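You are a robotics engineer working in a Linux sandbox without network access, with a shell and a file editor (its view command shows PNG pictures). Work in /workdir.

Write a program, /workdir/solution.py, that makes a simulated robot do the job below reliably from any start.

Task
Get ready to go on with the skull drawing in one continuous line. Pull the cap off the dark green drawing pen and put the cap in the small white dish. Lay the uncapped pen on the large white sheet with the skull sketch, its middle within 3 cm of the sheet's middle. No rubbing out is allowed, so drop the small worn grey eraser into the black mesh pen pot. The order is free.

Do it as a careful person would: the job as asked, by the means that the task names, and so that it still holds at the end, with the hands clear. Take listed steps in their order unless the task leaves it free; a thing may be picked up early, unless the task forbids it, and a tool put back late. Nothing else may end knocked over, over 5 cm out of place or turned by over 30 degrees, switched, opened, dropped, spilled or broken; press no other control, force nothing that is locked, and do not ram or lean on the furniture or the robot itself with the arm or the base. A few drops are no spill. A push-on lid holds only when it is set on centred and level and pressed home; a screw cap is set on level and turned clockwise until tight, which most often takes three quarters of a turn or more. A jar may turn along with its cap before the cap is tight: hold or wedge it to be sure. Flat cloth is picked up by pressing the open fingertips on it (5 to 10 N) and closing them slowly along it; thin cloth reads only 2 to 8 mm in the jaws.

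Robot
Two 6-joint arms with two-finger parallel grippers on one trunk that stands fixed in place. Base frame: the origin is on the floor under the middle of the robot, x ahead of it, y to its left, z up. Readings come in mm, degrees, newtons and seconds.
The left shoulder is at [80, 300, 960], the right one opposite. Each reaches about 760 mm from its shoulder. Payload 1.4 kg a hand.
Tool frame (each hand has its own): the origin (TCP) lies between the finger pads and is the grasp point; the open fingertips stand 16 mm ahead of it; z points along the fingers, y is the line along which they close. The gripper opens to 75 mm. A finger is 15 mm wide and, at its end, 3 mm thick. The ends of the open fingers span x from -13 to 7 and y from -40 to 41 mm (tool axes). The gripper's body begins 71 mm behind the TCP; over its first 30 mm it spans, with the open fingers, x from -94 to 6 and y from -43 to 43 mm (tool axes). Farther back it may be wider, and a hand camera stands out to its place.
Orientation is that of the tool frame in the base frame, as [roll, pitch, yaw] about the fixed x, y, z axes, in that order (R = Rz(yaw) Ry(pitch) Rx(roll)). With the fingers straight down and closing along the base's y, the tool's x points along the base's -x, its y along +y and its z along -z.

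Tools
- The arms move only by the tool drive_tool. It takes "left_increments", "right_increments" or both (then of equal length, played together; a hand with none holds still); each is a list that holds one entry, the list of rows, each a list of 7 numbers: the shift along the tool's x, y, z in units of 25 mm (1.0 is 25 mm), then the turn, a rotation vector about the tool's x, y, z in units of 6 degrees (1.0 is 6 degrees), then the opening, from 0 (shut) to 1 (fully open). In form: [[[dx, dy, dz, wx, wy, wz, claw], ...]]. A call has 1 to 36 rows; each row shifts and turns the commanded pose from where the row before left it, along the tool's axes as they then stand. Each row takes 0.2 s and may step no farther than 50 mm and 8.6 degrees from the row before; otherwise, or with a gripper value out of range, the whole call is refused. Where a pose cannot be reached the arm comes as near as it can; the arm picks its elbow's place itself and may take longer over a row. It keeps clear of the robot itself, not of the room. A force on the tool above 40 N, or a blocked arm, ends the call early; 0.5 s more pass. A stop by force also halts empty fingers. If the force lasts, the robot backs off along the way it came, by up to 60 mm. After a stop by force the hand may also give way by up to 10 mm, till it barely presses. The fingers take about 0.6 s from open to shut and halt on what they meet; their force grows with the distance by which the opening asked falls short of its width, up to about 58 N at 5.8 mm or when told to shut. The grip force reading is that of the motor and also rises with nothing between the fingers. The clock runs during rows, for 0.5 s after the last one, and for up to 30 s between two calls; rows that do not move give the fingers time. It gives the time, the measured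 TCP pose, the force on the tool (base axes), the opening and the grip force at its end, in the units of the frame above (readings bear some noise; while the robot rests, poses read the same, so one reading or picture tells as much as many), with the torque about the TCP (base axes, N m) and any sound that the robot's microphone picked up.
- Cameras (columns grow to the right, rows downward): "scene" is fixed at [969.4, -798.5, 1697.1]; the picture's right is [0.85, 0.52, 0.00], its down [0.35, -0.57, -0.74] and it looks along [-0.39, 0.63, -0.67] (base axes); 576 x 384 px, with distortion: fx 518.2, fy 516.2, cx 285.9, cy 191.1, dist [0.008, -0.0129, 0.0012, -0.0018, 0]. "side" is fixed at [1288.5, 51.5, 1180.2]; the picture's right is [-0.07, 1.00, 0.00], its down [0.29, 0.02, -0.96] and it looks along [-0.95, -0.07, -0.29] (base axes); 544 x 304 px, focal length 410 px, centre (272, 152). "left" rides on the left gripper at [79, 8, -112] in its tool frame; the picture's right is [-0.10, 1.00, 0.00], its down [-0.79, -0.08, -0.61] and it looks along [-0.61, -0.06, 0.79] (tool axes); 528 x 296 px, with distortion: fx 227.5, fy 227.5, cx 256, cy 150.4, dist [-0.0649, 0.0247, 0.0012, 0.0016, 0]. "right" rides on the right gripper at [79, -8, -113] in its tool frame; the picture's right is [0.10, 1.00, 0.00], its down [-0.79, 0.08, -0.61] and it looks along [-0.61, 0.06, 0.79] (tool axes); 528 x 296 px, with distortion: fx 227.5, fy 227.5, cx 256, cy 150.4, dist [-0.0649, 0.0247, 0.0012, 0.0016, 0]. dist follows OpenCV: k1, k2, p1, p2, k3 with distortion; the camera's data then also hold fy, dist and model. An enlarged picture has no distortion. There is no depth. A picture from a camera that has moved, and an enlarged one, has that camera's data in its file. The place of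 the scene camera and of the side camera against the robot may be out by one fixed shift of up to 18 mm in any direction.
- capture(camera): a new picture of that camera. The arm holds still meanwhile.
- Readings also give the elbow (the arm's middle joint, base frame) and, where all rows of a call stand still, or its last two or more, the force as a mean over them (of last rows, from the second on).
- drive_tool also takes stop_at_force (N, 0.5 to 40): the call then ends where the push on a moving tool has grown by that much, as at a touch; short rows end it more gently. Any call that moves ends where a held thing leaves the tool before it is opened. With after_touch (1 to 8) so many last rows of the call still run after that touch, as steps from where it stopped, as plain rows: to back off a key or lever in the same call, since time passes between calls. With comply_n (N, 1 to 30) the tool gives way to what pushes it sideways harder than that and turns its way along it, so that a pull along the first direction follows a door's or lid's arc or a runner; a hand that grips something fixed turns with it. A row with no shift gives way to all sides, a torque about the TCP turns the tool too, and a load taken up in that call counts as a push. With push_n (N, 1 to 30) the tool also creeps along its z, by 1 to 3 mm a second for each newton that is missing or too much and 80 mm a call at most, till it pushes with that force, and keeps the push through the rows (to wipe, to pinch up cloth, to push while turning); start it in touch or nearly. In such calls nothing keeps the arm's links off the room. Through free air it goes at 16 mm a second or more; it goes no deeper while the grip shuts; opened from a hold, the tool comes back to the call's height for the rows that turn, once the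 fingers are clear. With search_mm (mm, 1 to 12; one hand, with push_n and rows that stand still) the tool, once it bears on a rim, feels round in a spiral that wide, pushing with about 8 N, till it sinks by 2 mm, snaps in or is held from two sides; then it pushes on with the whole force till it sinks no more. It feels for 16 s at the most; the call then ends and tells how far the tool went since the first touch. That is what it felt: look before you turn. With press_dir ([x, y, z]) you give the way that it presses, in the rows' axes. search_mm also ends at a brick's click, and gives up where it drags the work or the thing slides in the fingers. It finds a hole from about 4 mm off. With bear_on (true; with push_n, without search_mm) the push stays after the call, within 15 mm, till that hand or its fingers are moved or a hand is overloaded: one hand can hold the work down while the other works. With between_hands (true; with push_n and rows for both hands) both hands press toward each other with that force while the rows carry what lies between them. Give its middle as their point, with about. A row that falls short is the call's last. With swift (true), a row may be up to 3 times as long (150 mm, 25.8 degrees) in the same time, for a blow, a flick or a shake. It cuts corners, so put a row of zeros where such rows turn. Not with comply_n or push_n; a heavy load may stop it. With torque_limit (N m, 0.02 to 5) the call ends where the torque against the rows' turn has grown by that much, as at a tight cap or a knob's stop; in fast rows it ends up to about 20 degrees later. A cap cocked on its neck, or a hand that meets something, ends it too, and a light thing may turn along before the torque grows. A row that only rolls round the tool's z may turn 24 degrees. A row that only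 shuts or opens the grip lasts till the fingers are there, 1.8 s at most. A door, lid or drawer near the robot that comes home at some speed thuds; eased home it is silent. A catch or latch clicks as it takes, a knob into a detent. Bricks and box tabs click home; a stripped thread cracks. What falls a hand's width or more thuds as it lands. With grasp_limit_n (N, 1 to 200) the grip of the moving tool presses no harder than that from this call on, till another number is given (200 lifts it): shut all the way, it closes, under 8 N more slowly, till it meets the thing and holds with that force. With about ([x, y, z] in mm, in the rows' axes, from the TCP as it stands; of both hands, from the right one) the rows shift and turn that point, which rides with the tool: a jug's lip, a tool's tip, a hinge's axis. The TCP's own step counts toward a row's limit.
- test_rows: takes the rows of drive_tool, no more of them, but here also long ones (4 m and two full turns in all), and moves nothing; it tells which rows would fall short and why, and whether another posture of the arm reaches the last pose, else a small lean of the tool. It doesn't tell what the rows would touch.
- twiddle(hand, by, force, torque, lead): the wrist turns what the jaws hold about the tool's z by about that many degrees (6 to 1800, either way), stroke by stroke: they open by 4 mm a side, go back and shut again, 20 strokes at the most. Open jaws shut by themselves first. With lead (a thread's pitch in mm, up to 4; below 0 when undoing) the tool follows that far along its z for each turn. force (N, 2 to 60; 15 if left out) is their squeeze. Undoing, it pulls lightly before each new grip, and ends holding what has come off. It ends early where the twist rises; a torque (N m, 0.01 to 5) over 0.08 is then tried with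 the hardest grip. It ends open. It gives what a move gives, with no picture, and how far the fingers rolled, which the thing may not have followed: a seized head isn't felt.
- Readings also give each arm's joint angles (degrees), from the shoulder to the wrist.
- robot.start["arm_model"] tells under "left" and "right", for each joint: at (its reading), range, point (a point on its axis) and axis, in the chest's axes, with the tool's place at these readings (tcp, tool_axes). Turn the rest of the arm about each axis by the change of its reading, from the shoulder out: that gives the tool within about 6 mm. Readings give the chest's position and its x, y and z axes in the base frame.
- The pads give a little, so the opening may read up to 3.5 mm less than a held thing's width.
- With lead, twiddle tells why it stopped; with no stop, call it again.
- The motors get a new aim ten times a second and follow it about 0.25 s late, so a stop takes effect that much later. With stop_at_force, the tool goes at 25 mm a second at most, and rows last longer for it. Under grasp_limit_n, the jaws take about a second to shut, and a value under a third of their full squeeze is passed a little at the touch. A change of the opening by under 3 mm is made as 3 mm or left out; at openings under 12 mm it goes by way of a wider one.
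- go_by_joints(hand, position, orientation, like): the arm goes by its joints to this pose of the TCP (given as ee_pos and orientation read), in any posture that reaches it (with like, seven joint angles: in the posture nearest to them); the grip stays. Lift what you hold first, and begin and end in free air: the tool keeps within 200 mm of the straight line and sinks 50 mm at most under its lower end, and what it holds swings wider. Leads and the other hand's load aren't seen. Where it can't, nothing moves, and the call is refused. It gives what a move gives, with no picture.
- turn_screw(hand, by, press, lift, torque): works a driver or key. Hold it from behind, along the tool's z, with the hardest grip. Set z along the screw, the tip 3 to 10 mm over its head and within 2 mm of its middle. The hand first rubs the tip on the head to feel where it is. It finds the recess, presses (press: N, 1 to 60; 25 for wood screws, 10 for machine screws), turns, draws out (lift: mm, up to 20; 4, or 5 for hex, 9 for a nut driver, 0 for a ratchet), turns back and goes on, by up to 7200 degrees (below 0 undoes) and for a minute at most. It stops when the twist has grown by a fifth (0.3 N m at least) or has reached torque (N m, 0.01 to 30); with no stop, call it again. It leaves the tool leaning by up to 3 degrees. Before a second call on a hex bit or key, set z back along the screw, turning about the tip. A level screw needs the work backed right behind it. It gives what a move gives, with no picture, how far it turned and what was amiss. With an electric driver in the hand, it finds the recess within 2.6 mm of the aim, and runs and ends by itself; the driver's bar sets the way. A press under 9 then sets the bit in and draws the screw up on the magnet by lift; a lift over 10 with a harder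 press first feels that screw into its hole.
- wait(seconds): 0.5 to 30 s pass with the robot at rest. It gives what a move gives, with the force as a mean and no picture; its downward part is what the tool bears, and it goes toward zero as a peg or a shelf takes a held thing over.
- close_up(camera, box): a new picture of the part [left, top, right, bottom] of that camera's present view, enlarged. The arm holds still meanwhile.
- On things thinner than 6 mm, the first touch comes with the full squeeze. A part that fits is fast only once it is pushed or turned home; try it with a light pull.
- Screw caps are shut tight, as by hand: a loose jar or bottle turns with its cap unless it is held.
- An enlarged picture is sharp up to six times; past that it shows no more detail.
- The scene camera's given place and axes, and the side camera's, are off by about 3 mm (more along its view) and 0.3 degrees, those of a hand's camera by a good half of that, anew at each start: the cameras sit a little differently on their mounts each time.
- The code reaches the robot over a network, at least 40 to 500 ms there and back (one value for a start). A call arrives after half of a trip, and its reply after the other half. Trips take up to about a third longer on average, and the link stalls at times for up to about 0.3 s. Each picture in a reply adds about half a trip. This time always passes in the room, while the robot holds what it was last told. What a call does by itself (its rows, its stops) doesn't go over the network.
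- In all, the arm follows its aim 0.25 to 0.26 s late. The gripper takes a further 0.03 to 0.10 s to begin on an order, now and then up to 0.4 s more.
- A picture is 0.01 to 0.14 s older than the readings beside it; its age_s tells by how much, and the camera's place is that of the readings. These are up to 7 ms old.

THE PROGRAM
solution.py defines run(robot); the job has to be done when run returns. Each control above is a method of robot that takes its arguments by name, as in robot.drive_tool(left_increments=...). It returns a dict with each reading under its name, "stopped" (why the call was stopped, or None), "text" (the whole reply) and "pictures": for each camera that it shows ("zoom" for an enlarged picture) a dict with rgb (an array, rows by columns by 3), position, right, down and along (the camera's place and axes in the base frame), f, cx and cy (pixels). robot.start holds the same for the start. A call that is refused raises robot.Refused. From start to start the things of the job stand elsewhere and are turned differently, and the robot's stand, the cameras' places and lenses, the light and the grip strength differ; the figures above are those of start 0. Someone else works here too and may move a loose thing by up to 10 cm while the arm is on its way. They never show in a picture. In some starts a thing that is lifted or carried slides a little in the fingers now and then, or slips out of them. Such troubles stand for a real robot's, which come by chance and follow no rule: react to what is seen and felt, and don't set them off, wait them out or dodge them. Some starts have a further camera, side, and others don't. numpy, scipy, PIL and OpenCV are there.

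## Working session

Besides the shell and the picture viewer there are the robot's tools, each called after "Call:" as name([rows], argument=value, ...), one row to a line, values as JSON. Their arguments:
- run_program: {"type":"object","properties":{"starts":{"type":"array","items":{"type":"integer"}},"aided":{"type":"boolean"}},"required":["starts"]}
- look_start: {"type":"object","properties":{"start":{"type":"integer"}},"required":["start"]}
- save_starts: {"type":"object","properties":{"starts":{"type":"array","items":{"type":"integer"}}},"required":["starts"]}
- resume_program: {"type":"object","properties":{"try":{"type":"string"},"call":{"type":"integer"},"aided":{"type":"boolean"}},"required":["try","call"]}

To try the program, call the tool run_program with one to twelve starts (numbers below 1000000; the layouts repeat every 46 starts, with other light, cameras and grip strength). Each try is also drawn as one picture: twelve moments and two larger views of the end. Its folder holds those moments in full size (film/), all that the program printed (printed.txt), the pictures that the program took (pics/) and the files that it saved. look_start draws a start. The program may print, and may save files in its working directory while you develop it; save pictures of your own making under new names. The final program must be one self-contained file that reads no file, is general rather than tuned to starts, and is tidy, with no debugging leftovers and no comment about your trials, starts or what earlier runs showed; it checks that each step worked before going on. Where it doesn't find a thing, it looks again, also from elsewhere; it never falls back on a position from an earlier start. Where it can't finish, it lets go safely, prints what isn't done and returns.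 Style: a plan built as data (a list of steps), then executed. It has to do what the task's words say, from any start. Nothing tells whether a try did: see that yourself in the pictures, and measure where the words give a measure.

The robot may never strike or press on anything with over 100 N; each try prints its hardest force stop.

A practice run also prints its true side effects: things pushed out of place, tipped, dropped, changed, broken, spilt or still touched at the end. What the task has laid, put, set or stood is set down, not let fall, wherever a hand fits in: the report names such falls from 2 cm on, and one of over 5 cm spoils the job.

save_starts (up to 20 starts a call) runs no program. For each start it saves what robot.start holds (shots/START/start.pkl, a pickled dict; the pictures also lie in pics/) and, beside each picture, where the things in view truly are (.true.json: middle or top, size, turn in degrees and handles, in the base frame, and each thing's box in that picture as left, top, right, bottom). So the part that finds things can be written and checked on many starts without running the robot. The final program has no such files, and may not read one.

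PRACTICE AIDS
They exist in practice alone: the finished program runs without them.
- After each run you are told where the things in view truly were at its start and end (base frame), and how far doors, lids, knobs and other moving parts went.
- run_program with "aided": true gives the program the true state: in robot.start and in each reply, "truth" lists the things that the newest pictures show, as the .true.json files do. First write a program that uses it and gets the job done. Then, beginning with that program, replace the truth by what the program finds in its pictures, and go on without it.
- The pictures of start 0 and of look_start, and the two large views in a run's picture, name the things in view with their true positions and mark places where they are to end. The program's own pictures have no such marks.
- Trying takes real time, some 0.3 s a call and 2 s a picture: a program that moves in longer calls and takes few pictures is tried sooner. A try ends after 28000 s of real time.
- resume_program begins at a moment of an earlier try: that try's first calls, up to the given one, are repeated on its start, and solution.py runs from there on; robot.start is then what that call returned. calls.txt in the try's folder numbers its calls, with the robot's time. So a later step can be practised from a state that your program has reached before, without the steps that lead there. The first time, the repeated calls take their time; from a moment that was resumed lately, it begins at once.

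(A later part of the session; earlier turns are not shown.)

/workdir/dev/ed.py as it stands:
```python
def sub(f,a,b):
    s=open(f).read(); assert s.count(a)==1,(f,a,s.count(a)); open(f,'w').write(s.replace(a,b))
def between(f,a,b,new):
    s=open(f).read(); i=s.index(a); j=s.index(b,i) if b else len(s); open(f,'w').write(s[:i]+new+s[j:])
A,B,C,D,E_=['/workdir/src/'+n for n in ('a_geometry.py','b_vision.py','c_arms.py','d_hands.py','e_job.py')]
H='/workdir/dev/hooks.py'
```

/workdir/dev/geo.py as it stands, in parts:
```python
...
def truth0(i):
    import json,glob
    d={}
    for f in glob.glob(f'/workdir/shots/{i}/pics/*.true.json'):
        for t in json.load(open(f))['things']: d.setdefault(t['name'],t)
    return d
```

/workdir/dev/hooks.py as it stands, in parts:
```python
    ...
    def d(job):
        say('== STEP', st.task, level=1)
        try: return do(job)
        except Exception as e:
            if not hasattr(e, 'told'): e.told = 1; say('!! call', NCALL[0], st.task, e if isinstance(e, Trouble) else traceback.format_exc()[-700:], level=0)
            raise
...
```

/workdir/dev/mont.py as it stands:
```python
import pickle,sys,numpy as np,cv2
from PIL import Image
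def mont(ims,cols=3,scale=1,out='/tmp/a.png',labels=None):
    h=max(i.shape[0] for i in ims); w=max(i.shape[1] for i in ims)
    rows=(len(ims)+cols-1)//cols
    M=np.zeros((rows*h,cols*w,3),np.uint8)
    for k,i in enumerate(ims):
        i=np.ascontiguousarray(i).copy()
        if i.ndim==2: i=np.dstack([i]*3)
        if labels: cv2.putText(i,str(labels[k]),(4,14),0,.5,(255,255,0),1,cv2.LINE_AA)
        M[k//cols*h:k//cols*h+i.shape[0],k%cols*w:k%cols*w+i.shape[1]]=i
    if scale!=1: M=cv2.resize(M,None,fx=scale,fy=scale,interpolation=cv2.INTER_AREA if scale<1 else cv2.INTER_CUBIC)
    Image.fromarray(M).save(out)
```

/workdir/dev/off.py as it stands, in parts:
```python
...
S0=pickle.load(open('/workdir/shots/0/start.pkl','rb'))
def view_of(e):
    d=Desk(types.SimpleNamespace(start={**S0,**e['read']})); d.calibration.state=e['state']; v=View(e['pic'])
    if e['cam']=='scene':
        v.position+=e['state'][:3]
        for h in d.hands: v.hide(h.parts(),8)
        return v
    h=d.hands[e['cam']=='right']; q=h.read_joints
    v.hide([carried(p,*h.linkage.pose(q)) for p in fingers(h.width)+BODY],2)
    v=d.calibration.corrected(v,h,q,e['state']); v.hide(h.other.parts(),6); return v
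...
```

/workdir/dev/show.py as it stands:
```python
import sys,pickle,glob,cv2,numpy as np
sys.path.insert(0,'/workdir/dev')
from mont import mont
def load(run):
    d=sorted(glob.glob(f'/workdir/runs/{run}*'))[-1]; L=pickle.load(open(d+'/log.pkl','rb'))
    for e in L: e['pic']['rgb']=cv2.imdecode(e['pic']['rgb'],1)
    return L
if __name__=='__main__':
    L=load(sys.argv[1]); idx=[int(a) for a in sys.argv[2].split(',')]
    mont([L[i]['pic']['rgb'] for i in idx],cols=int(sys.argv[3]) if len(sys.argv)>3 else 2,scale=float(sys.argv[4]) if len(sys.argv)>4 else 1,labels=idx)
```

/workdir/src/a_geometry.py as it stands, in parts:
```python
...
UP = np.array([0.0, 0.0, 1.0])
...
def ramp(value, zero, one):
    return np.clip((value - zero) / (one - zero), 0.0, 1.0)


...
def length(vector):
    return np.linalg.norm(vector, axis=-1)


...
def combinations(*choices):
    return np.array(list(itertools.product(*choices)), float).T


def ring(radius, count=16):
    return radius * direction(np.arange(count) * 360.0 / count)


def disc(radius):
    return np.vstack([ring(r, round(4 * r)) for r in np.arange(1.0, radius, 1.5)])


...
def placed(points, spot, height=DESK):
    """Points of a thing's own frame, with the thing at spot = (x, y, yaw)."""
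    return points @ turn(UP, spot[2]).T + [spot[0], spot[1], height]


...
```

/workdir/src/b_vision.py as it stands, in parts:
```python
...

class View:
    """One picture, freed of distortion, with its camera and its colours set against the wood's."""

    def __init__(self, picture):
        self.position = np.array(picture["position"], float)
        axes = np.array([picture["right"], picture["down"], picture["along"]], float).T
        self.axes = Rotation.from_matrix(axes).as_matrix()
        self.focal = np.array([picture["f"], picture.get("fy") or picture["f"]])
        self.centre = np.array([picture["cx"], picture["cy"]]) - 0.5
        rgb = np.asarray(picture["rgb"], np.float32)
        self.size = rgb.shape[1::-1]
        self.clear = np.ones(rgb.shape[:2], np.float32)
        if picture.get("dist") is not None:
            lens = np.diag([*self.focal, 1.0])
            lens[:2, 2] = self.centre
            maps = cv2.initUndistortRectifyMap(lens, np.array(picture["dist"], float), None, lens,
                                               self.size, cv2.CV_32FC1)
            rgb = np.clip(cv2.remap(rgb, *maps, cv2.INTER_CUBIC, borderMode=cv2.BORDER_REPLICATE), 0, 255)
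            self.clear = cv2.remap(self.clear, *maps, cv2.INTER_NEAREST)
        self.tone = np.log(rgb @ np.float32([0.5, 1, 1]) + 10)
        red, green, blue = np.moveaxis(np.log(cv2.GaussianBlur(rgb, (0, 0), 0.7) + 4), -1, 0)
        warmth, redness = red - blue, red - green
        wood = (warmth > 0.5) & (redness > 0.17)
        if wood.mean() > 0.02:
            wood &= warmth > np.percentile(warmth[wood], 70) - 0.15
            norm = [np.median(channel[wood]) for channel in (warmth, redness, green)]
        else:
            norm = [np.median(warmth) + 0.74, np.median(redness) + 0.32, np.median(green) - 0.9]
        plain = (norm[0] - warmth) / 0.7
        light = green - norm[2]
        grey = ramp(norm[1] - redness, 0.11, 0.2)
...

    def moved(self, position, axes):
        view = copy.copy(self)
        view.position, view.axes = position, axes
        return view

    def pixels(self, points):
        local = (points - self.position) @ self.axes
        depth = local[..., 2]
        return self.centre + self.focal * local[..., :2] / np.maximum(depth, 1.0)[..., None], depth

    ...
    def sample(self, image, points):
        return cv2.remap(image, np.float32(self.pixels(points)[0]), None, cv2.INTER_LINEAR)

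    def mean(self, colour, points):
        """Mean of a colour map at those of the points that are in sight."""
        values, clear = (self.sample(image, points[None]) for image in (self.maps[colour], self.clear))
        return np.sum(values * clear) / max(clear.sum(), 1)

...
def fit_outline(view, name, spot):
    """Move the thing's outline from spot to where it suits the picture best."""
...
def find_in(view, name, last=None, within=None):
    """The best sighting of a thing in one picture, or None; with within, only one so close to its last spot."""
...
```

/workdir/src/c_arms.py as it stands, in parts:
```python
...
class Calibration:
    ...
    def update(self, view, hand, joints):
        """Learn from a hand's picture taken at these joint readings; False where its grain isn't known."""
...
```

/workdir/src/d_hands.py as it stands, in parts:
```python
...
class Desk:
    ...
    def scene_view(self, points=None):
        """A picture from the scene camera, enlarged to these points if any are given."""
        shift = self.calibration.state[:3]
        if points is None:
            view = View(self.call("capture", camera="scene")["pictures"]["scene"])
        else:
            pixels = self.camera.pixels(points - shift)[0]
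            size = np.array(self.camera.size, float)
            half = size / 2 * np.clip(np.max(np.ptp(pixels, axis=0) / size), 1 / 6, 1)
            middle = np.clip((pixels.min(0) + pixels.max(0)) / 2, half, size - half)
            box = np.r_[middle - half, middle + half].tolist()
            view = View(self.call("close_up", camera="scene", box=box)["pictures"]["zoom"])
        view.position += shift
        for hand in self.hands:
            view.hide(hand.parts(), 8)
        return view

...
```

```bash
cd /workdir; ls shots/92 shots/92/pics; cat dev/geo.py | head -30; head -c 600 shots/92/pics/000_scene.true.json
```

```text
shots/92:
pics
start.pkl

shots/92/pics:
000_left.json
000_left.png
000_left.true.json
000_right.json
000_right.png
000_right.true.json
000_scene.json
000_scene.png
000_scene.true.json
000_side.json
000_side.png
000_side.true.json
import numpy as np, cv2, pickle
from scipy.spatial.transform import Rotation as Rot
def cam_R(c): return np.array([c['right'],c['down'],c['along']],float)
def project(c,P):
    q=(np.asarray(P,float)-c['position'])@cam_R(c).T
    z=np.maximum(q[...,2],1e-3); x=q[...,0]/z; y=q[...,1]/z
    if c.get('dist') is not None:
        k1,k2,p1,p2,k3=c['dist']; r=np.minimum(x*x+y*y,3); g=1+k1*r+k2*r*r+k3*r**3
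        x,y=x*g+2*p1*x*y+p2*(r+2*x*x), y*g+p1*(r+2*y*y)+2*p2*x*y
    return np.stack([c['cx']+c['f']*x,c['cy']+c.get('fy',c['f'])*y],-1)
def rays(c,uv):
    uv=np.asarray(uv,float); K=np.array([[c['f'],0,c['cx']],[0,c.get('fy',c['f']),c['cy']],[0,0,1]])
    d=c.get('dist'); n=cv2.undistortPoints(uv.reshape(-1,1,2),K,None if d is None else np.array(d,float)).reshape(-1,2)
    return (np.c_[n,np.ones(len(n))]@cam_R(c)).reshape(uv.shape[:-1]+(3,))
def onplane(c,uv,z):
    r=rays(c,uv); return c['position']+r*((z-c['position'][2])/r[...,2])[...,None]
def ortho(c,x0,x1,y0,y1,res=1.,z=750):
    X,Y=np.meshgrid(np.arange(x0,x1,res),np.arange(y0,y1,res))
    uv=project(c,np.dstack([X,Y,np.full_like(X,z)])).astype(np.float32)-0.5
    return cv2.remap(c['rgb'],uv[...,0],uv[...,1],cv2.INTER_CUBIC)
def truth0(i):
    import json,glob
    d={}
    for f in glob.glob(f'/workdir/shots/{i}/pics/*.true.json'):
        for t in json.load(open(f))['things']: d.setdefault(t['name'],t)
    return d
{"time_s": 0.0, "things": [{"name": "drawing pen", "centre": [411.0, 12.0, 756.0], "size": [12.0, 12.0, 130.0], "yaw": 133.0, "tilt": 89, "foot_top_z": [747.0, 765.0], "box": [299, 194, 329, 228]}, {"name": "mixing dish", "centre": [247.0, 267.0, 765.0], "size": [90.0, 88.0, 29.0], "yaw": -172.0, "tilt": 0, "foot_top_z": [750.0, 779.0], "box": [411, 142, 451, 174]}, {"name": "drawing sheet", "centre": [639.0, 209.0, 750.0], "corners": [[890.0, 169.0, 754.0], [593.0, 465.0, 754.0], [390.0, 250.0, 750.0], [679.0, -42.0, 758.0]], "top_z": 758.0, "own_corners": [[390.0, 250.0, 750.0], [679.0, -42.
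```

Call:
save_starts(starts=[138,139,140,141,142,143,144,145,146,147,148,149,150,151,152,153,154,155,156,157])

```text
shots/138: start.pkl, pics/000_scene.true.json, pics/000_right.true.json, pics/000_left.true.json, pics/000_side.true.json
shots/139: start.pkl, pics/000_scene.true.json, pics/000_right.true.json, pics/000_left.true.json, pics/000_side.true.json
shots/140: start.pkl, pics/000_scene.true.json, pics/000_right.true.json, pics/000_left.true.json, pics/000_side.true.json
shots/141: start.pkl, pics/000_scene.true.json, pics/000_right.true.json, pics/000_left.true.json, pics/000_side.true.json
shots/142: start.pkl, pics/000_scene.true.json, pics/000_right.true.json, pics/000_left.true.json, pics/000_side.true.json
shots/143: start.pkl, pics/000_scene.true.json, pics/000_right.true.json, pics/000_left.true.json, pics/000_side.true.json
shots/144: start.pkl, pics/000_scene.true.json, pics/000_right.true.json, pics/000_left.true.json, pics/000_side.true.json
shots/145: start.pkl, pics/000_scene.true.json, pics/000_right.true.json, pics/000_left.true.json, pics/000_side.true.json
shots/146: start.pkl, pics/000_scene.true.json, pics/000_right.true.json, pics/000_left.true.json, pics/000_side.true.json
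shots/147: start.pkl, pics/000_scene.true.json, pics/000_right.true.json, pics/000_left.true.json, pics/000_side.true.json
shots/148: start.pkl, pics/000_scene.true.json, pics/000_right.true.json, pics/000_left.true.json, pics/000_side.true.json
shots/149: start.pkl, pics/000_scene.true.json, pics/000_right.true.json, pics/000_left.true.json, pics/000_side.true.json
shots/150: start.pkl, pics/000_scene.true.json, pics/000_right.true.json, pics/000_left.true.json, pics/000_side.true.json
shots/151: start.pkl, pics/000_scene.true.json, pics/000_right.true.json, pics/000_left.true.json, pics/000_side.true.json
shots/152: start.pkl, pics/000_scene.true.json, pics/000_right.true.json, pics/000_left.true.json, pics/000_side.true.json
shots/153: start.pkl, pics/000_scene.true.json, pics/000_right.true.json, pics/000_left.true.json, pics/000_side.true.json
shots/154: start.pkl, pics/000_scene.true.json, pics/000_right.true.json, pics/000_left.true.json, pics/000_side.true.json
shots/155: start.pkl, pics/000_scene.true.json, pics/000_right.true.json, pics/000_left.true.json, pics/000_side.true.json
shots/156: start.pkl, pics/000_scene.true.json, pics/000_right.true.json, pics/000_left.true.json, pics/000_side.true.json
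shots/157: start.pkl, pics/000_scene.true.json, pics/000_right.true.json, pics/000_left.true.json, pics/000_side.true.json
```

Call:
save_starts(starts=[184,185,186,187,188,189,190,191,192,193,194,195,196,197,198,199,200,201,202,203])

```text
shots/184: start.pkl, pics/000_scene.true.json, pics/000_right.true.json, pics/000_left.true.json, pics/000_side.true.json
shots/185: start.pkl, pics/000_scene.true.json, pics/000_right.true.json, pics/000_left.true.json, pics/000_side.true.json
shots/186: start.pkl, pics/000_scene.true.json, pics/000_right.true.json, pics/000_left.true.json, pics/000_side.true.json
shots/187: start.pkl, pics/000_scene.true.json, pics/000_right.true.json, pics/000_left.true.json, pics/000_side.true.json
shots/188: start.pkl, pics/000_scene.true.json, pics/000_right.true.json, pics/000_left.true.json, pics/000_side.true.json
shots/189: start.pkl, pics/000_scene.true.json, pics/000_right.true.json, pics/000_left.true.json, pics/000_side.true.json
shots/190: start.pkl, pics/000_scene.true.json, pics/000_right.true.json, pics/000_left.true.json, pics/000_side.true.json
shots/191: start.pkl, pics/000_scene.true.json, pics/000_right.true.json, pics/000_left.true.json, pics/000_side.true.json
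shots/192: start.pkl, pics/000_scene.true.json, pics/000_right.true.json, pics/000_left.true.json, pics/000_side.true.json
shots/193: start.pkl, pics/000_scene.true.json, pics/000_right.true.json, pics/000_left.true.json, pics/000_side.true.json
shots/194: start.pkl, pics/000_scene.true.json, pics/000_right.true.json, pics/000_left.true.json, pics/000_side.true.json
shots/195: start.pkl, pics/000_scene.true.json, pics/000_right.true.json, pics/000_left.true.json, pics/000_side.true.json
shots/196: start.pkl, pics/000_scene.true.json, pics/000_right.true.json, pics/000_left.true.json, pics/000_side.true.json
shots/197: start.pkl, pics/000_scene.true.json, pics/000_right.true.json, pics/000_left.true.json, pics/000_side.true.json
shots/198: start.pkl, pics/000_scene.true.json, pics/000_right.true.json, pics/000_left.true.json, pics/000_side.true.json
shots/199: start.pkl, pics/000_scene.true.json, pics/000_right.true.json, pics/000_left.true.json, pics/000_side.true.json
shots/200: start.pkl, pics/000_scene.true.json, pics/000_right.true.json, pics/000_left.true.json, pics/000_side.true.json
shots/201: start.pkl, pics/000_scene.true.json, pics/000_right.true.json, pics/000_left.true.json, pics/000_side.true.json
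shots/202: start.pkl, pics/000_scene.true.json, pics/000_right.true.json, pics/000_left.true.json, pics/000_side.true.json
shots/203: start.pkl, pics/000_scene.true.json, pics/000_right.true.json, pics/000_left.true.json, pics/000_side.true.json
```

Call:
save_starts(starts=[230,231,232,233,234,235,236,237,238,239,240,241,242,243,244,245,246,247,248,249])

```text
shots/230: start.pkl, pics/000_scene.true.json, pics/000_right.true.json, pics/000_left.true.json, pics/000_side.true.json
shots/231: start.pkl, pics/000_scene.true.json, pics/000_right.true.json, pics/000_left.true.json, pics/000_side.true.json
shots/232: start.pkl, pics/000_scene.true.json, pics/000_right.true.json, pics/000_left.true.json, pics/000_side.true.json
shots/233: start.pkl, pics/000_scene.true.json, pics/000_right.true.json, pics/000_left.true.json, pics/000_side.true.json
shots/234: start.pkl, pics/000_scene.true.json, pics/000_right.true.json, pics/000_left.true.json, pics/000_side.true.json
shots/235: start.pkl, pics/000_scene.true.json, pics/000_right.true.json, pics/000_left.true.json, pics/000_side.true.json
shots/236: start.pkl, pics/000_scene.true.json, pics/000_right.true.json, pics/000_left.true.json, pics/000_side.true.json
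shots/237: start.pkl, pics/000_scene.true.json, pics/000_right.true.json, pics/000_left.true.json, pics/000_side.true.json
shots/238: start.pkl, pics/000_scene.true.json, pics/000_right.true.json, pics/000_left.true.json, pics/000_side.true.json
shots/239: start.pkl, pics/000_scene.true.json, pics/000_right.true.json, pics/000_left.true.json, pics/000_side.true.json
shots/240: start.pkl, pics/000_scene.true.json, pics/000_right.true.json, pics/000_left.true.json, pics/000_side.true.json
shots/241: start.pkl, pics/000_scene.true.json, pics/000_right.true.json, pics/000_left.true.json, pics/000_side.true.json
shots/242: start.pkl, pics/000_scene.true.json, pics/000_right.true.json, pics/000_left.true.json, pics/000_side.true.json
shots/243: start.pkl, pics/000_scene.true.json, pics/000_right.true.json, pics/000_left.true.json, pics/000_side.true.json
shots/244: start.pkl, pics/000_scene.true.json, pics/000_right.true.json, pics/000_left.true.json, pics/000_side.true.json
shots/245: start.pkl, pics/000_scene.true.json, pics/000_right.true.json, pics/000_left.true.json, pics/000_side.true.json
shots/246: start.pkl, pics/000_scene.true.json, pics/000_right.true.json, pics/000_left.true.json, pics/000_side.true.json
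shots/247: start.pkl, pics/000_scene.true.json, pics/000_right.true.json, pics/000_left.true.json, pics/000_side.true.json
shots/248: start.pkl, pics/000_scene.true.json, pics/000_right.true.json, pics/000_left.true.json, pics/000_side.true.json
shots/249: start.pkl, pics/000_scene.true.json, pics/000_right.true.json, pics/000_left.true.json, pics/000_side.true.json
```

Call:
save_starts(starts=[46,47,48,49,50,51,52,53,54,55,56,57,58,59,60,61,62,63,64,65])

```text
shots/46: start.pkl, pics/000_scene.true.json, pics/000_right.true.json, pics/000_left.true.json, pics/000_side.true.json
shots/47: start.pkl, pics/000_scene.true.json, pics/000_right.true.json, pics/000_left.true.json, pics/000_side.true.json
shots/48: start.pkl, pics/000_scene.true.json, pics/000_right.true.json, pics/000_left.true.json, pics/000_side.true.json
shots/49: start.pkl, pics/000_scene.true.json, pics/000_right.true.json, pics/000_left.true.json, pics/000_side.true.json
shots/50: start.pkl, pics/000_scene.true.json, pics/000_right.true.json, pics/000_left.true.json, pics/000_side.true.json
shots/51: start.pkl, pics/000_scene.true.json, pics/000_right.true.json, pics/000_left.true.json, pics/000_side.true.json
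shots/52: start.pkl, pics/000_scene.true.json, pics/000_right.true.json, pics/000_left.true.json, pics/000_side.true.json
shots/53: start.pkl, pics/000_scene.true.json, pics/000_right.true.json, pics/000_left.true.json, pics/000_side.true.json
shots/54: start.pkl, pics/000_scene.true.json, pics/000_right.true.json, pics/000_left.true.json, pics/000_side.true.json
shots/55: start.pkl, pics/000_scene.true.json, pics/000_right.true.json, pics/000_left.true.json, pics/000_side.true.json
shots/56: start.pkl, pics/000_scene.true.json, pics/000_right.true.json, pics/000_left.true.json, pics/000_side.true.json
shots/57: start.pkl, pics/000_scene.true.json, pics/000_right.true.json, pics/000_left.true.json, pics/000_side.true.json
shots/58: start.pkl, pics/000_scene.true.json, pics/000_right.true.json, pics/000_left.true.json, pics/000_side.true.json
shots/59: start.pkl, pics/000_scene.true.json, pics/000_right.true.json, pics/000_left.true.json, pics/000_side.true.json
shots/60: start.pkl, pics/000_scene.true.json, pics/000_right.true.json, pics/000_left.true.json, pics/000_side.true.json
shots/61: start.pkl, pics/000_scene.true.json, pics/000_right.true.json, pics/000_left.true.json, pics/000_side.true.json
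shots/62: start.pkl, pics/000_scene.true.json, pics/000_right.true.json, pics/000_left.true.json, pics/000_side.true.json
shots/63: start.pkl, pics/000_scene.true.json, pics/000_right.true.json, pics/000_left.true.json, pics/000_side.true.json
shots/64: start.pkl, pics/000_scene.true.json, pics/000_right.true.json, pics/000_left.true.json, pics/000_side.true.json
shots/65: start.pkl, pics/000_scene.true.json, pics/000_right.true.json, pics/000_left.true.json, pics/000_side.true.json
```

```bash
cd /workdir; ls shots | wc -l; cat > dev/t6.py <<'E'
"""the finder on every saved start picture; prints only what is weak or wrong"""
import sys,time,pickle,os; sys.path.insert(0,'/workdir/dev')
from mont import mont; from geo import truth0
exec(open('/workdir/src/a_geometry.py').read()+open('/workdir/src/b_vision.py').read())
cv2.setNumThreads(1); os.chdir('/workdir')
np.set_printoptions(suppress=True,linewidth=170,precision=1)
N={'capped pen':'drawing pen','eraser':'worn eraser','dish':'mixing dish','pot':'pen pot','sheet':'drawing sheet'}
if os.environ.get('ONLY'): N={k:v for k,v in N.items() if k in os.environ['ONLY'].split(',')}
ids=sorted(map(int,os.listdir('shots'))); part=int(sys.argv[1]) if len(sys.argv)>1 else None
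M=collections.defaultdict(list)
for i in ids if part is None else ids[part::2]:
    S=pickle.load(open(f'shots/{i}/start.pkl','rb')); v=View(S['pictures']['scene']); T=truth0(i); bad=[]
    for n in N:
        s=find_in(v,n); t=np.r_[T[N[n]]['centre'][:2],-138 if 'pen' in n else -45]
        if s is None or length(s.spot[:2]-t[:2])>40:
            f=max((fit_outline(v,n,t+np.r_[d[:2],0]) for d in [np.zeros(3),*ring(14,6)]),key=lambda s:s.match)
            bad.append('%s %s (at truth %.2f/%.2f)'%(n,'MISSED' if s is None else 'WRONG %s %.2f'%(s.spot,s.match),f.match,f.seen))
        else: M[n].append((round(float(s.match),2),i))
    if bad: print(i,*bad,flush=True)
for n in M: print(n,sorted(M[n])[:5])
E
(OMP_NUM_THREADS=1 timeout 500 python3 dev/t6.py 0 > /tmp/o0 2>&1 &  OMP_NUM_THREADS=1 timeout 500 python3 dev/t6.py 1 > /tmp/o1 2>&1; wait); cat /tmp/o0 /tmp/o1
```

```text
120
60 eraser MISSED (at truth 0.39/1.00)
62 eraser MISSED (at truth 0.47/1.00)
146 eraser MISSED (at truth 0.48/1.00)
230 dish WRONG [217. 297.   0.] 0.82 (at truth 0.83/1.00)
capped pen [(0.62, 50), (0.7, 8), (0.7, 16), (0.7, 54), (0.72, 96)]
eraser [(0.74, 140), (0.75, 48), (0.76, 2), (0.76, 244), (0.78, 186)]
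dish [(0.68, 156), (0.69, 10), (0.69, 140), (0.71, 94), (0.72, 2)]
pot [(0.59, 16), (0.6, 50), (0.63, 96), (0.63, 190), (0.63, 246)]
sheet [(0.86, 154), (0.87, 188), (0.88, 150), (0.88, 230), (0.88, 242)]
59 capped pen MISSED (at truth 0.41/1.00) pot WRONG [750.6 309.9   0. ] 0.48 (at truth 0.15/1.00)
65 dish MISSED (at truth 0.59/1.00)
101 capped pen WRONG [406.3  38.8  39.8] 0.71 (at truth 0.71/1.00)
capped pen [(0.7, 189), (0.71, 139), (0.71, 147), (0.72, 65), (0.73, 47)]
eraser [(0.74, 59), (0.76, 243), (0.78, 13), (0.79, 1), (0.79, 51)]
dish [(0.62, 107), (0.65, 189), (0.7, 147), (0.76, 9), (0.76, 157)]
pot [(0.58, 101), (0.61, 51), (0.63, 15), (0.65, 13), (0.65, 189)]
sheet [(0.79, 59), (0.81, 95), (0.87, 53), (0.88, 5), (0.89, 49)]
```

```bash
cd /workdir; cat > /tmp/p.py <<'E'
import sys,pickle; sys.path.insert(0,'/workdir/dev')
from mont import mont
ids=[62,146,230,65,101,107]
mont([pickle.load(open(f'shots/{i}/start.pkl','rb'))['pictures']['scene']['rgb'] for i in ids],cols=2,scale=1,labels=ids)
E
python3 /tmp/p.py
cat > /tmp/q.py <<'E'
import sys,time,pickle,os; sys.path.insert(0,'/workdir/dev')
from geo import truth0
exec(open('/workdir/src/a_geometry.py').read()+open('/workdir/src/b_vision.py').read())
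cv2.setNumThreads(1); np.set_printoptions(suppress=True,linewidth=170,precision=2)
N={'capped pen':'drawing pen','eraser':'worn eraser','dish':'mixing dish','pot':'pen pot','sheet':'drawing sheet'}
D=collections.defaultdict(list)
for i in sorted(map(int,os.listdir('shots'))):
    S=pickle.load(open(f'shots/{i}/start.pkl','rb')); p=S['pictures']['scene']; v=View(p); T=truth0(i)
    K=np.diag([*v.focal,1.]);K[:2,2]=v.centre; rgb=cv2.undistort(np.float32(p['rgb']),K,np.array(p['dist'],float))
    r,g,b=np.moveaxis(np.log(cv2.GaussianBlur(rgb,(0,0),.7)+4),-1,0); F=np.dstack([r-b,r-g,g])
    tr={n:np.r_[T[N[n]]['centre'][:2],-138 if 'pen' in n else -45] for n in N}
    fits={n:max((fit_outline(v,n,tr[n]+np.r_[d[:2],0]) for d in [np.zeros(3),*ring(14,3)]),key=lambda s:s.match) for n in ('eraser','dish','pot')}
    off=np.median([fits[n].spot[:2]-tr[n][:2] for n in fits],0)
    sp={n:tr[n]+np.r_[off,0] for n in N}; sp.update({n:f.spot for n,f in fits.items() if f.match>.5})
    f=fit_outline(v,'capped pen',sp['capped pen']); sp['capped pen']=f.spot
    med=lambda P:np.median(v.sample(F,P[None])[0],0)
    D['id'].append(i)
    D['sheet'].append(med(placed(disc(60)[::9]+UP,sp['sheet'])))
    D['eraser'].append(med(placed(disc(5)+8*UP,sp['eraser']))); D['dish'].append(med(placed(disc(30)+25*UP,sp['dish'])))
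    D['pot'].append(med(placed(disc(28)+3*UP,sp['pot']))); D['pen'].append(med(placed(combinations(range(-20,70,3),[0],[6.3]).T,sp['capped pen'])))
    D['wood@eraser'].append(med(placed(ring(28),sp['eraser']))); D['wood@pot'].append(med(placed(ring(62),sp['pot']))); D['wood@dish'].append(med(placed(ring(66),sp['dish'])))
    D['wood@pen'].append(med(placed(combinations(range(-50,70,6),[-20,20],[0]).T,sp['capped pen'])))
    D['pct'].append([np.percentile((r-b)[g>3.5],10),np.percentile((r-g)[g>3.5],10),0])
D={k:np.array(x) for k,x in D.items()}; pickle.dump(D,open('/tmp/col.pkl','wb'))
for k in D:
    if k=='id': continue
    X=D[k]-(0 if k=='sheet' else D['sheet']); print('%-12s'%k,*[np.percentile(X[:,c],[0,5,50,95,100]) for c in range(3)])
for k,w in (('eraser','eraser'),('dish','dish'),('pot','pot'),('pen','pen')):
    X=D[k]-D['wood@'+w]; print('%-12s'%(k+'-wood'),*[np.percentile(X[:,c],[0,5,50,95,100]) for c in range(3)])
E
OMP_NUM_THREADS=1 timeout 500 python3 /tmp/q.py
```

```text
sheet        [-0.12 -0.06  0.    0.07  0.14] [-0.07 -0.03  0.    0.04  0.12] [5.27 5.34 5.47 5.56 5.56]
eraser       [0.09 0.14 0.17 0.21 0.23] [0.02 0.03 0.05 0.07 0.08] [-1.36 -0.31 -0.23 -0.11 -0.02]
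dish         [-0.05  0.01  0.04  0.08  0.11] [-0.01  0.    0.02  0.04  0.05] [-0.49 -0.42 -0.25 -0.11 -0.01]
pot          [-0.05  0.01  0.06  0.1   0.14] [-0.01  0.02  0.04  0.07  0.09] [-1.82 -1.73 -1.57 -1.32 -0.76]
pen          [-0.04 -0.02  0.02  0.08  0.17] [-0.24 -0.21 -0.13 -0.07 -0.05] [-1.5  -1.42 -1.22 -0.83 -0.76]
wood@eraser  [0.54 0.68 0.75 0.8  0.87] [0.24 0.29 0.32 0.34 0.37] [-1.1  -0.98 -0.84 -0.67 -0.54]
wood@pot     [0.38 0.67 0.73 0.77 0.8 ] [0.2  0.3  0.31 0.33 0.35] [-1.1  -0.99 -0.89 -0.72 -0.67]
wood@dish    [0.04 0.55 0.7  0.76 0.79] [0.02 0.25 0.3  0.33 0.34] [-1.17 -1.13 -1.   -0.89 -0.82]
wood@pen     [0.51 0.61 0.71 0.77 0.81] [0.24 0.27 0.31 0.34 0.35] [-1.17 -1.12 -1.06 -0.94 -0.89]
pct          [-0.06 -0.03 -0.    0.02  0.07] [-0.01 -0.    0.    0.01  0.05] [-5.56 -5.56 -5.47 -5.34 -5.27]
eraser-wood  [-0.65 -0.62 -0.58 -0.51 -0.38] [-0.3  -0.29 -0.27 -0.25 -0.2 ] [-0.26  0.53  0.63  0.71  0.77]
dish-wood    [-0.73 -0.71 -0.66 -0.52 -0.01] [-0.31 -0.3  -0.29 -0.24 -0.01] [0.54 0.65 0.76 0.85 0.93]
pot-wood     [-0.72 -0.7  -0.67 -0.63 -0.43] [-0.29 -0.28 -0.27 -0.25 -0.21] [-0.87 -0.8  -0.71 -0.5  -0.04]
pen-wood     [-0.8  -0.76 -0.68 -0.6  -0.45] [-0.55 -0.52 -0.45 -0.38 -0.31] [-0.38 -0.34 -0.17  0.2   0.25]
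```

View /tmp/a.png

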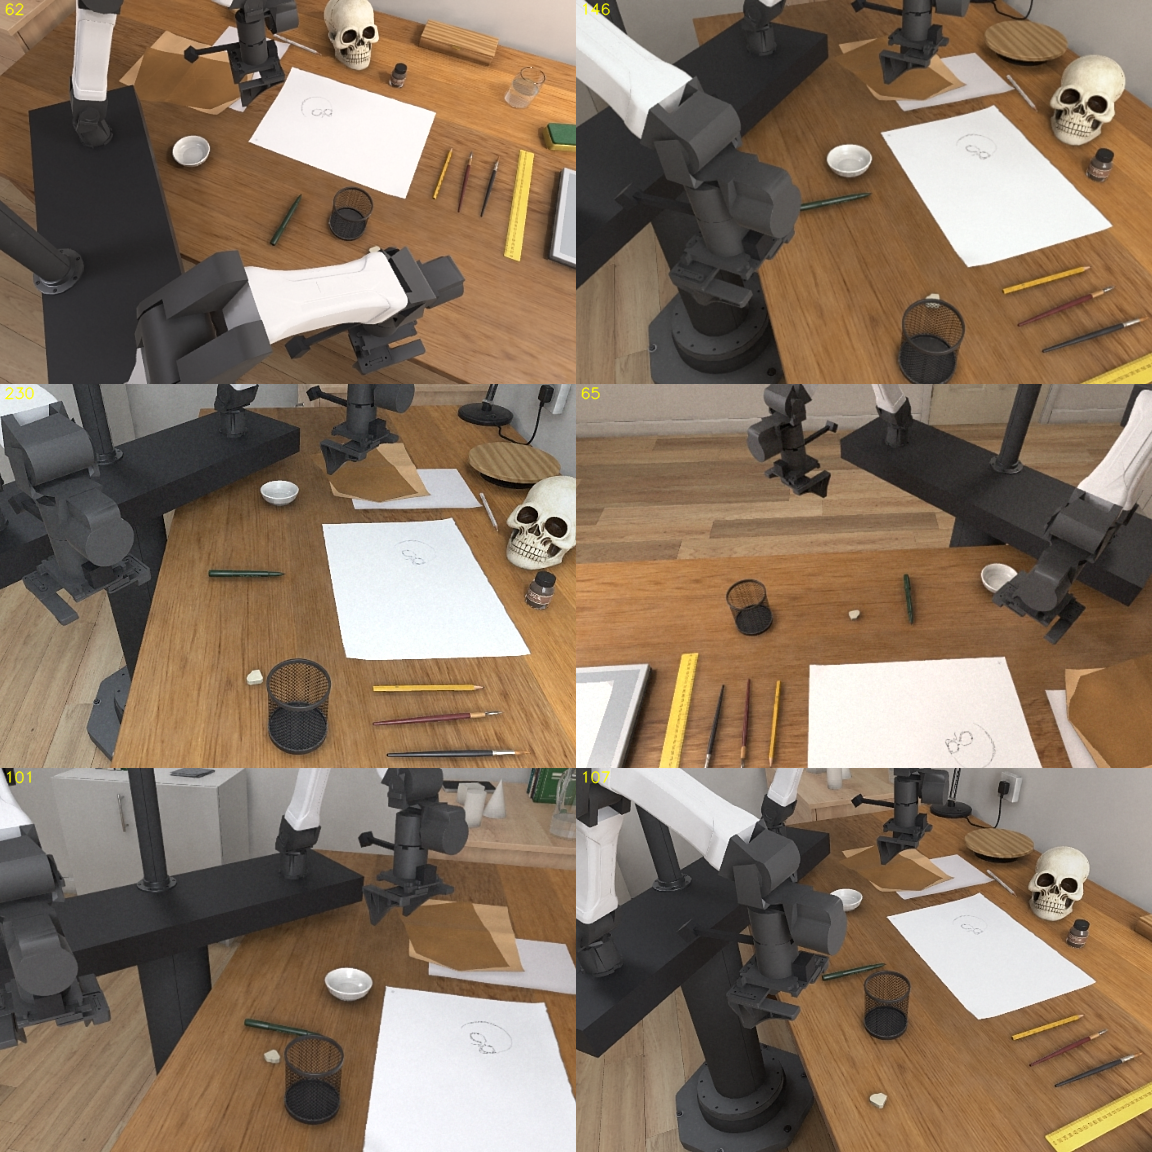

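```bash
cd /workdir; cat > /tmp/p.py <<'E'
exec(open('/workdir/dev/off.py').read())
cv2.setNumThreads(1)
def ch(rgb):
    r,g,b=np.moveaxis(np.log(cv2.GaussianBlur(np.float32(rgb),(0,0),.7)+4),-1,0); return np.dstack([r-b,r-g,g])
def white(rgb,p=10):
    F=ch(rgb); m=(F[...,2]>3.5)&(np.asarray(rgb).max(-1)<252); return np.percentile(F[m][:,:2],p,axis=0)
for run in ['011_start1','011_start3','013_start11','013_start14','014_start50','014_start55','015_start59','015_start61']:
    L=load(run); S=pickle.load(open('/workdir/shots/%s/start.pkl'%run.split('start')[1],'rb')); out=[]
    for cam in ('scene','left','right'):
        W=[];Sh=[]
        for e in L[:70]:
            if e['cam']!=cam or 'sheet' not in e['spots']: continue
            v=view_of(e); P=placed(disc(120)[::40]+UP,e['spots']['sheet'])[None]; ok=(v.sample(v.clear,P)[0]>.9)&(v.pixels(P)[1][0]>20)
            F=ch(e['pic']['rgb'])
            if ok.sum()>30:
                c=np.median(v.sample(F,P)[0][ok],0)
                if 4.8<c[2]<5.5: Sh.append(c[:2])
            if not e['zoom']: W.append(white(e['pic']['rgb']))
        f=lambda X:'%s..%s'%(np.min(X,0),np.max(X,0)) if len(X) else '-'
        print(run[-7:],cam[0],'start',white(S['pictures'][cam]['rgb']),'pct',f(W),'sheet',f(Sh))
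E
OMP_NUM_THREADS=1 timeout 500 python3 /tmp/p.py
```

```text
_start1 s start [0.11 0.08] pct [0.11 0.08]..[0.11 0.09] sheet [0.1  0.07]..[0.12 0.08]
_start1 l start [0.02 0.02] pct [0.06 0.03]..[0.06 0.04] sheet -
_start1 r start [0.11 0.05] pct [0.02 0.01]..[0.13 0.06] sheet [0.01 0.  ]..[0.02 0.01]
_start3 s start [-0.03  0.  ] pct [-0.03 -0.01]..[-0.03 -0.  ] sheet [-0.03 -0.01]..[-0.01  0.01]
_start3 l start [0.04 0.03] pct [0.09 0.05]..[0.09 0.06] sheet -
_start3 r start [0.1  0.05] pct [0.03 0.01]..[0.11 0.05] sheet [0.02 0.01]..[0.03 0.02]
start11 s start [0.01 0.02] pct [0.01 0.02]..[0.01 0.03] sheet [0.01 0.02]..[0.02 0.03]
start11 l start [0.05 0.03] pct [-0. -0.]..[0.07 0.04] sheet [-0. -0.]..[-0. -0.]
start11 r start [0.04 0.02] pct [-0.  0.]..[0.03 0.02] sheet [-0.02 -0.01]..[-0.01 -0.  ]
start14 s start [0.03 0.01] pct [0.02 0.01]..[0.03 0.01] sheet [0.02 0.01]..[0.03 0.01]
start14 l start [0.05 0.03] pct [0.06 0.03]..[0.11 0.05] sheet -
start14 r start [0.05 0.03] pct [-0.03 -0.01]..[0.01 0.01] sheet [-0.03 -0.01]..[-0.03 -0.01]
start50 s start [0.03 0.03] pct [0.03 0.03]..[0.03 0.03] sheet [0.03 0.02]..[0.03 0.03]
start50 l start [0.05 0.04] pct [0.09 0.06]..[0.1  0.06] sheet -
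start50 r start [0.04 0.03] pct [0.02 0.02]..[0.05 0.03] sheet [0.   0.01]..[0.   0.01]
start55 s start [-0.04 -0.01] pct [-0.04 -0.01]..[-0.03 -0.01] sheet [-0.03 -0.01]..[-0.02 -0.01]
start55 l start [0.01 0.03] pct [0.04 0.04]..[0.05 0.05] sheet -
start55 r start [0.01 0.01] pct [-0.04 -0.01]..[0.01 0.01] sheet [-0.04 -0.01]..[-0.03 -0.01]
start59 s start [-0.05 -0.03] pct [-0.05 -0.03]..[-0.05 -0.03] sheet [-0.03 -0.03]..[-0.02 -0.03]
start59 l start [-0.08 -0.03] pct [-0.13 -0.05]..[-0.03 -0.01] sheet [-0.08 -0.03]..[-0.07 -0.03]
start59 r start [0.07 0.05] pct [-0.03  0.01]..[0.08 0.05] sheet -
start61 s start [-0.    0.01] pct [-0.    0.01]..[-0.    0.01] sheet [-0.01 -0.  ]..[-0.01  0.  ]
start61 l start [0.14 0.1 ] pct [0.09 0.07]..[0.17 0.11] sheet [0.08 0.06]..[0.08 0.06]
start61 r start [0.07 0.06] pct [0.   0.02]..[0.1  0.08] sheet [-0.    0.02]..[-0.    0.02]
```

```bash
cd /workdir; cp -r src /tmp/src_before_colour; ONLY= ; (OMP_NUM_THREADS=1 timeout 560 python3 dev/ev.py 013 014 015_start59 > /tmp/ev_old 2>&1 &) ; sleep 8
cat > /tmp/e.py <<'E'
exec(open('/workdir/dev/ed.py').read())
sub(B,'''class View:
    """One picture, freed of distortion, with its camera and its colours set against the wood's."""

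    def __init__(self, picture):
''','''def colour_maps(warmth, redness, green):
    """How well each pixel suits each kind of thing, from 0 to 1.

    Warmth (red over blue) and redness (red over green) are logarithms, and 0 for white. They are set
    against the wood nearby, since a sheen can take half of its colour away.
    """
    wood = np.float32((warmth > 0.3) & (redness > 0.16) & (green > 3.3))

    def widely(image):
        small = cv2.resize(image, None, fx=1 / 8, fy=1 / 8, interpolation=cv2.INTER_AREA)
        return cv2.resize(cv2.GaussianBlur(small, (0, 0), 3), image.shape[::-1])

    def on_wood(channel, usual):
        usual = np.median(channel[wood > 0]) if wood.mean() > 0.02 else usual
        return (widely(channel * wood) + 0.05 * usual) / (widely(wood) + 0.05)

    plain = 1 - warmth / on_wood(warmth, 0.7)
    grey = ramp(1 - redness / on_wood(redness, 0.31), 0.33, 0.6)
    light = green - on_wood(green, np.median(green) - 0.9)
    greenness = 0.43 * warmth - redness
    inky = np.maximum(ramp(light, 0.45, 0.05), ramp(greenness, 0.06, 0.12))
    maps = {
        "wood": (plain < 0.38) & (plain > -0.7) & (light > -1.1),
        "pale": grey * ramp(light, -1.0, -0.5),
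        "bright": grey * ramp(light, -0.05, 0.3),
        "dark": ramp(plain, 0.25, 0.6) * ramp(light, 0.45, 0.1),
        "green": np.maximum(ramp(plain, 0.3, 0.65) * inky, ramp(light, -0.95, -1.3)),
        "greenness": greenness * ramp(plain, 0.25, 0.55) * ramp(light, 0.7, 0.4),
    }
    return {name: np.float32(value) for name, value in maps.items()}


class View:
    """One picture, freed of distortion, with its camera. An enlarged one needs to be told the camera's white."""

    def __init__(self, picture, white=None):
''')
between(B,'        warmth, redness = red - blue, red - green\n','    def moved(','''        hues = np.dstack([red - blue, red - green])
        self.white = np.percentile(hues[green > np.percentile(green, 15)], 8, axis=0) if white is None else white
        self.maps = colour_maps(*np.moveaxis(np.float32(hues - self.white), -1, 0), green)

''')
sub(D,'''box=box)["pictures"]["zoom"])''','''box=box)["pictures"]["zoom"], self.camera.white)''')
sub('/workdir/dev/off.py','''v=View(e['pic'])
''','''v=View(e['pic'],e.get('white') if e['zoom'] else None)
''')
sub('/workdir/dev/off.py','''def view_of(e):''','''_load=load
def load(run):
    L=_load(run); w=View(L[0]['pic']).white
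    for e in L: e['white']=w
    return L
def view_of(e):''')
E
python3 /tmp/e.py; OMP_NUM_THREADS=1 timeout 560 python3 dev/t6.py; cat /tmp/ev_old
```

```text
60 eraser MISSED (at truth 0.45/1.00)
62 eraser MISSED (at truth 0.47/1.00)
65 dish MISSED (at truth 0.58/1.00)
146 eraser MISSED (at truth 0.51/1.00)
230 dish WRONG [217.  296.1   0. ] 0.82 (at truth 0.83/1.00)
capped pen [(0.59, 50), (0.65, 54), (0.67, 146), (0.68, 147), (0.68, 192)]
eraser [(0.71, 59), (0.74, 48), (0.75, 2), (0.75, 140), (0.75, 236)]
dish [(0.62, 107), (0.65, 189), (0.68, 10), (0.68, 156), (0.7, 2)]
pot [(0.58, 101), (0.6, 16), (0.61, 50), (0.63, 51), (0.63, 59)]
sheet [(0.79, 59), (0.81, 95), (0.85, 154), (0.87, 5), (0.87, 53)]
```

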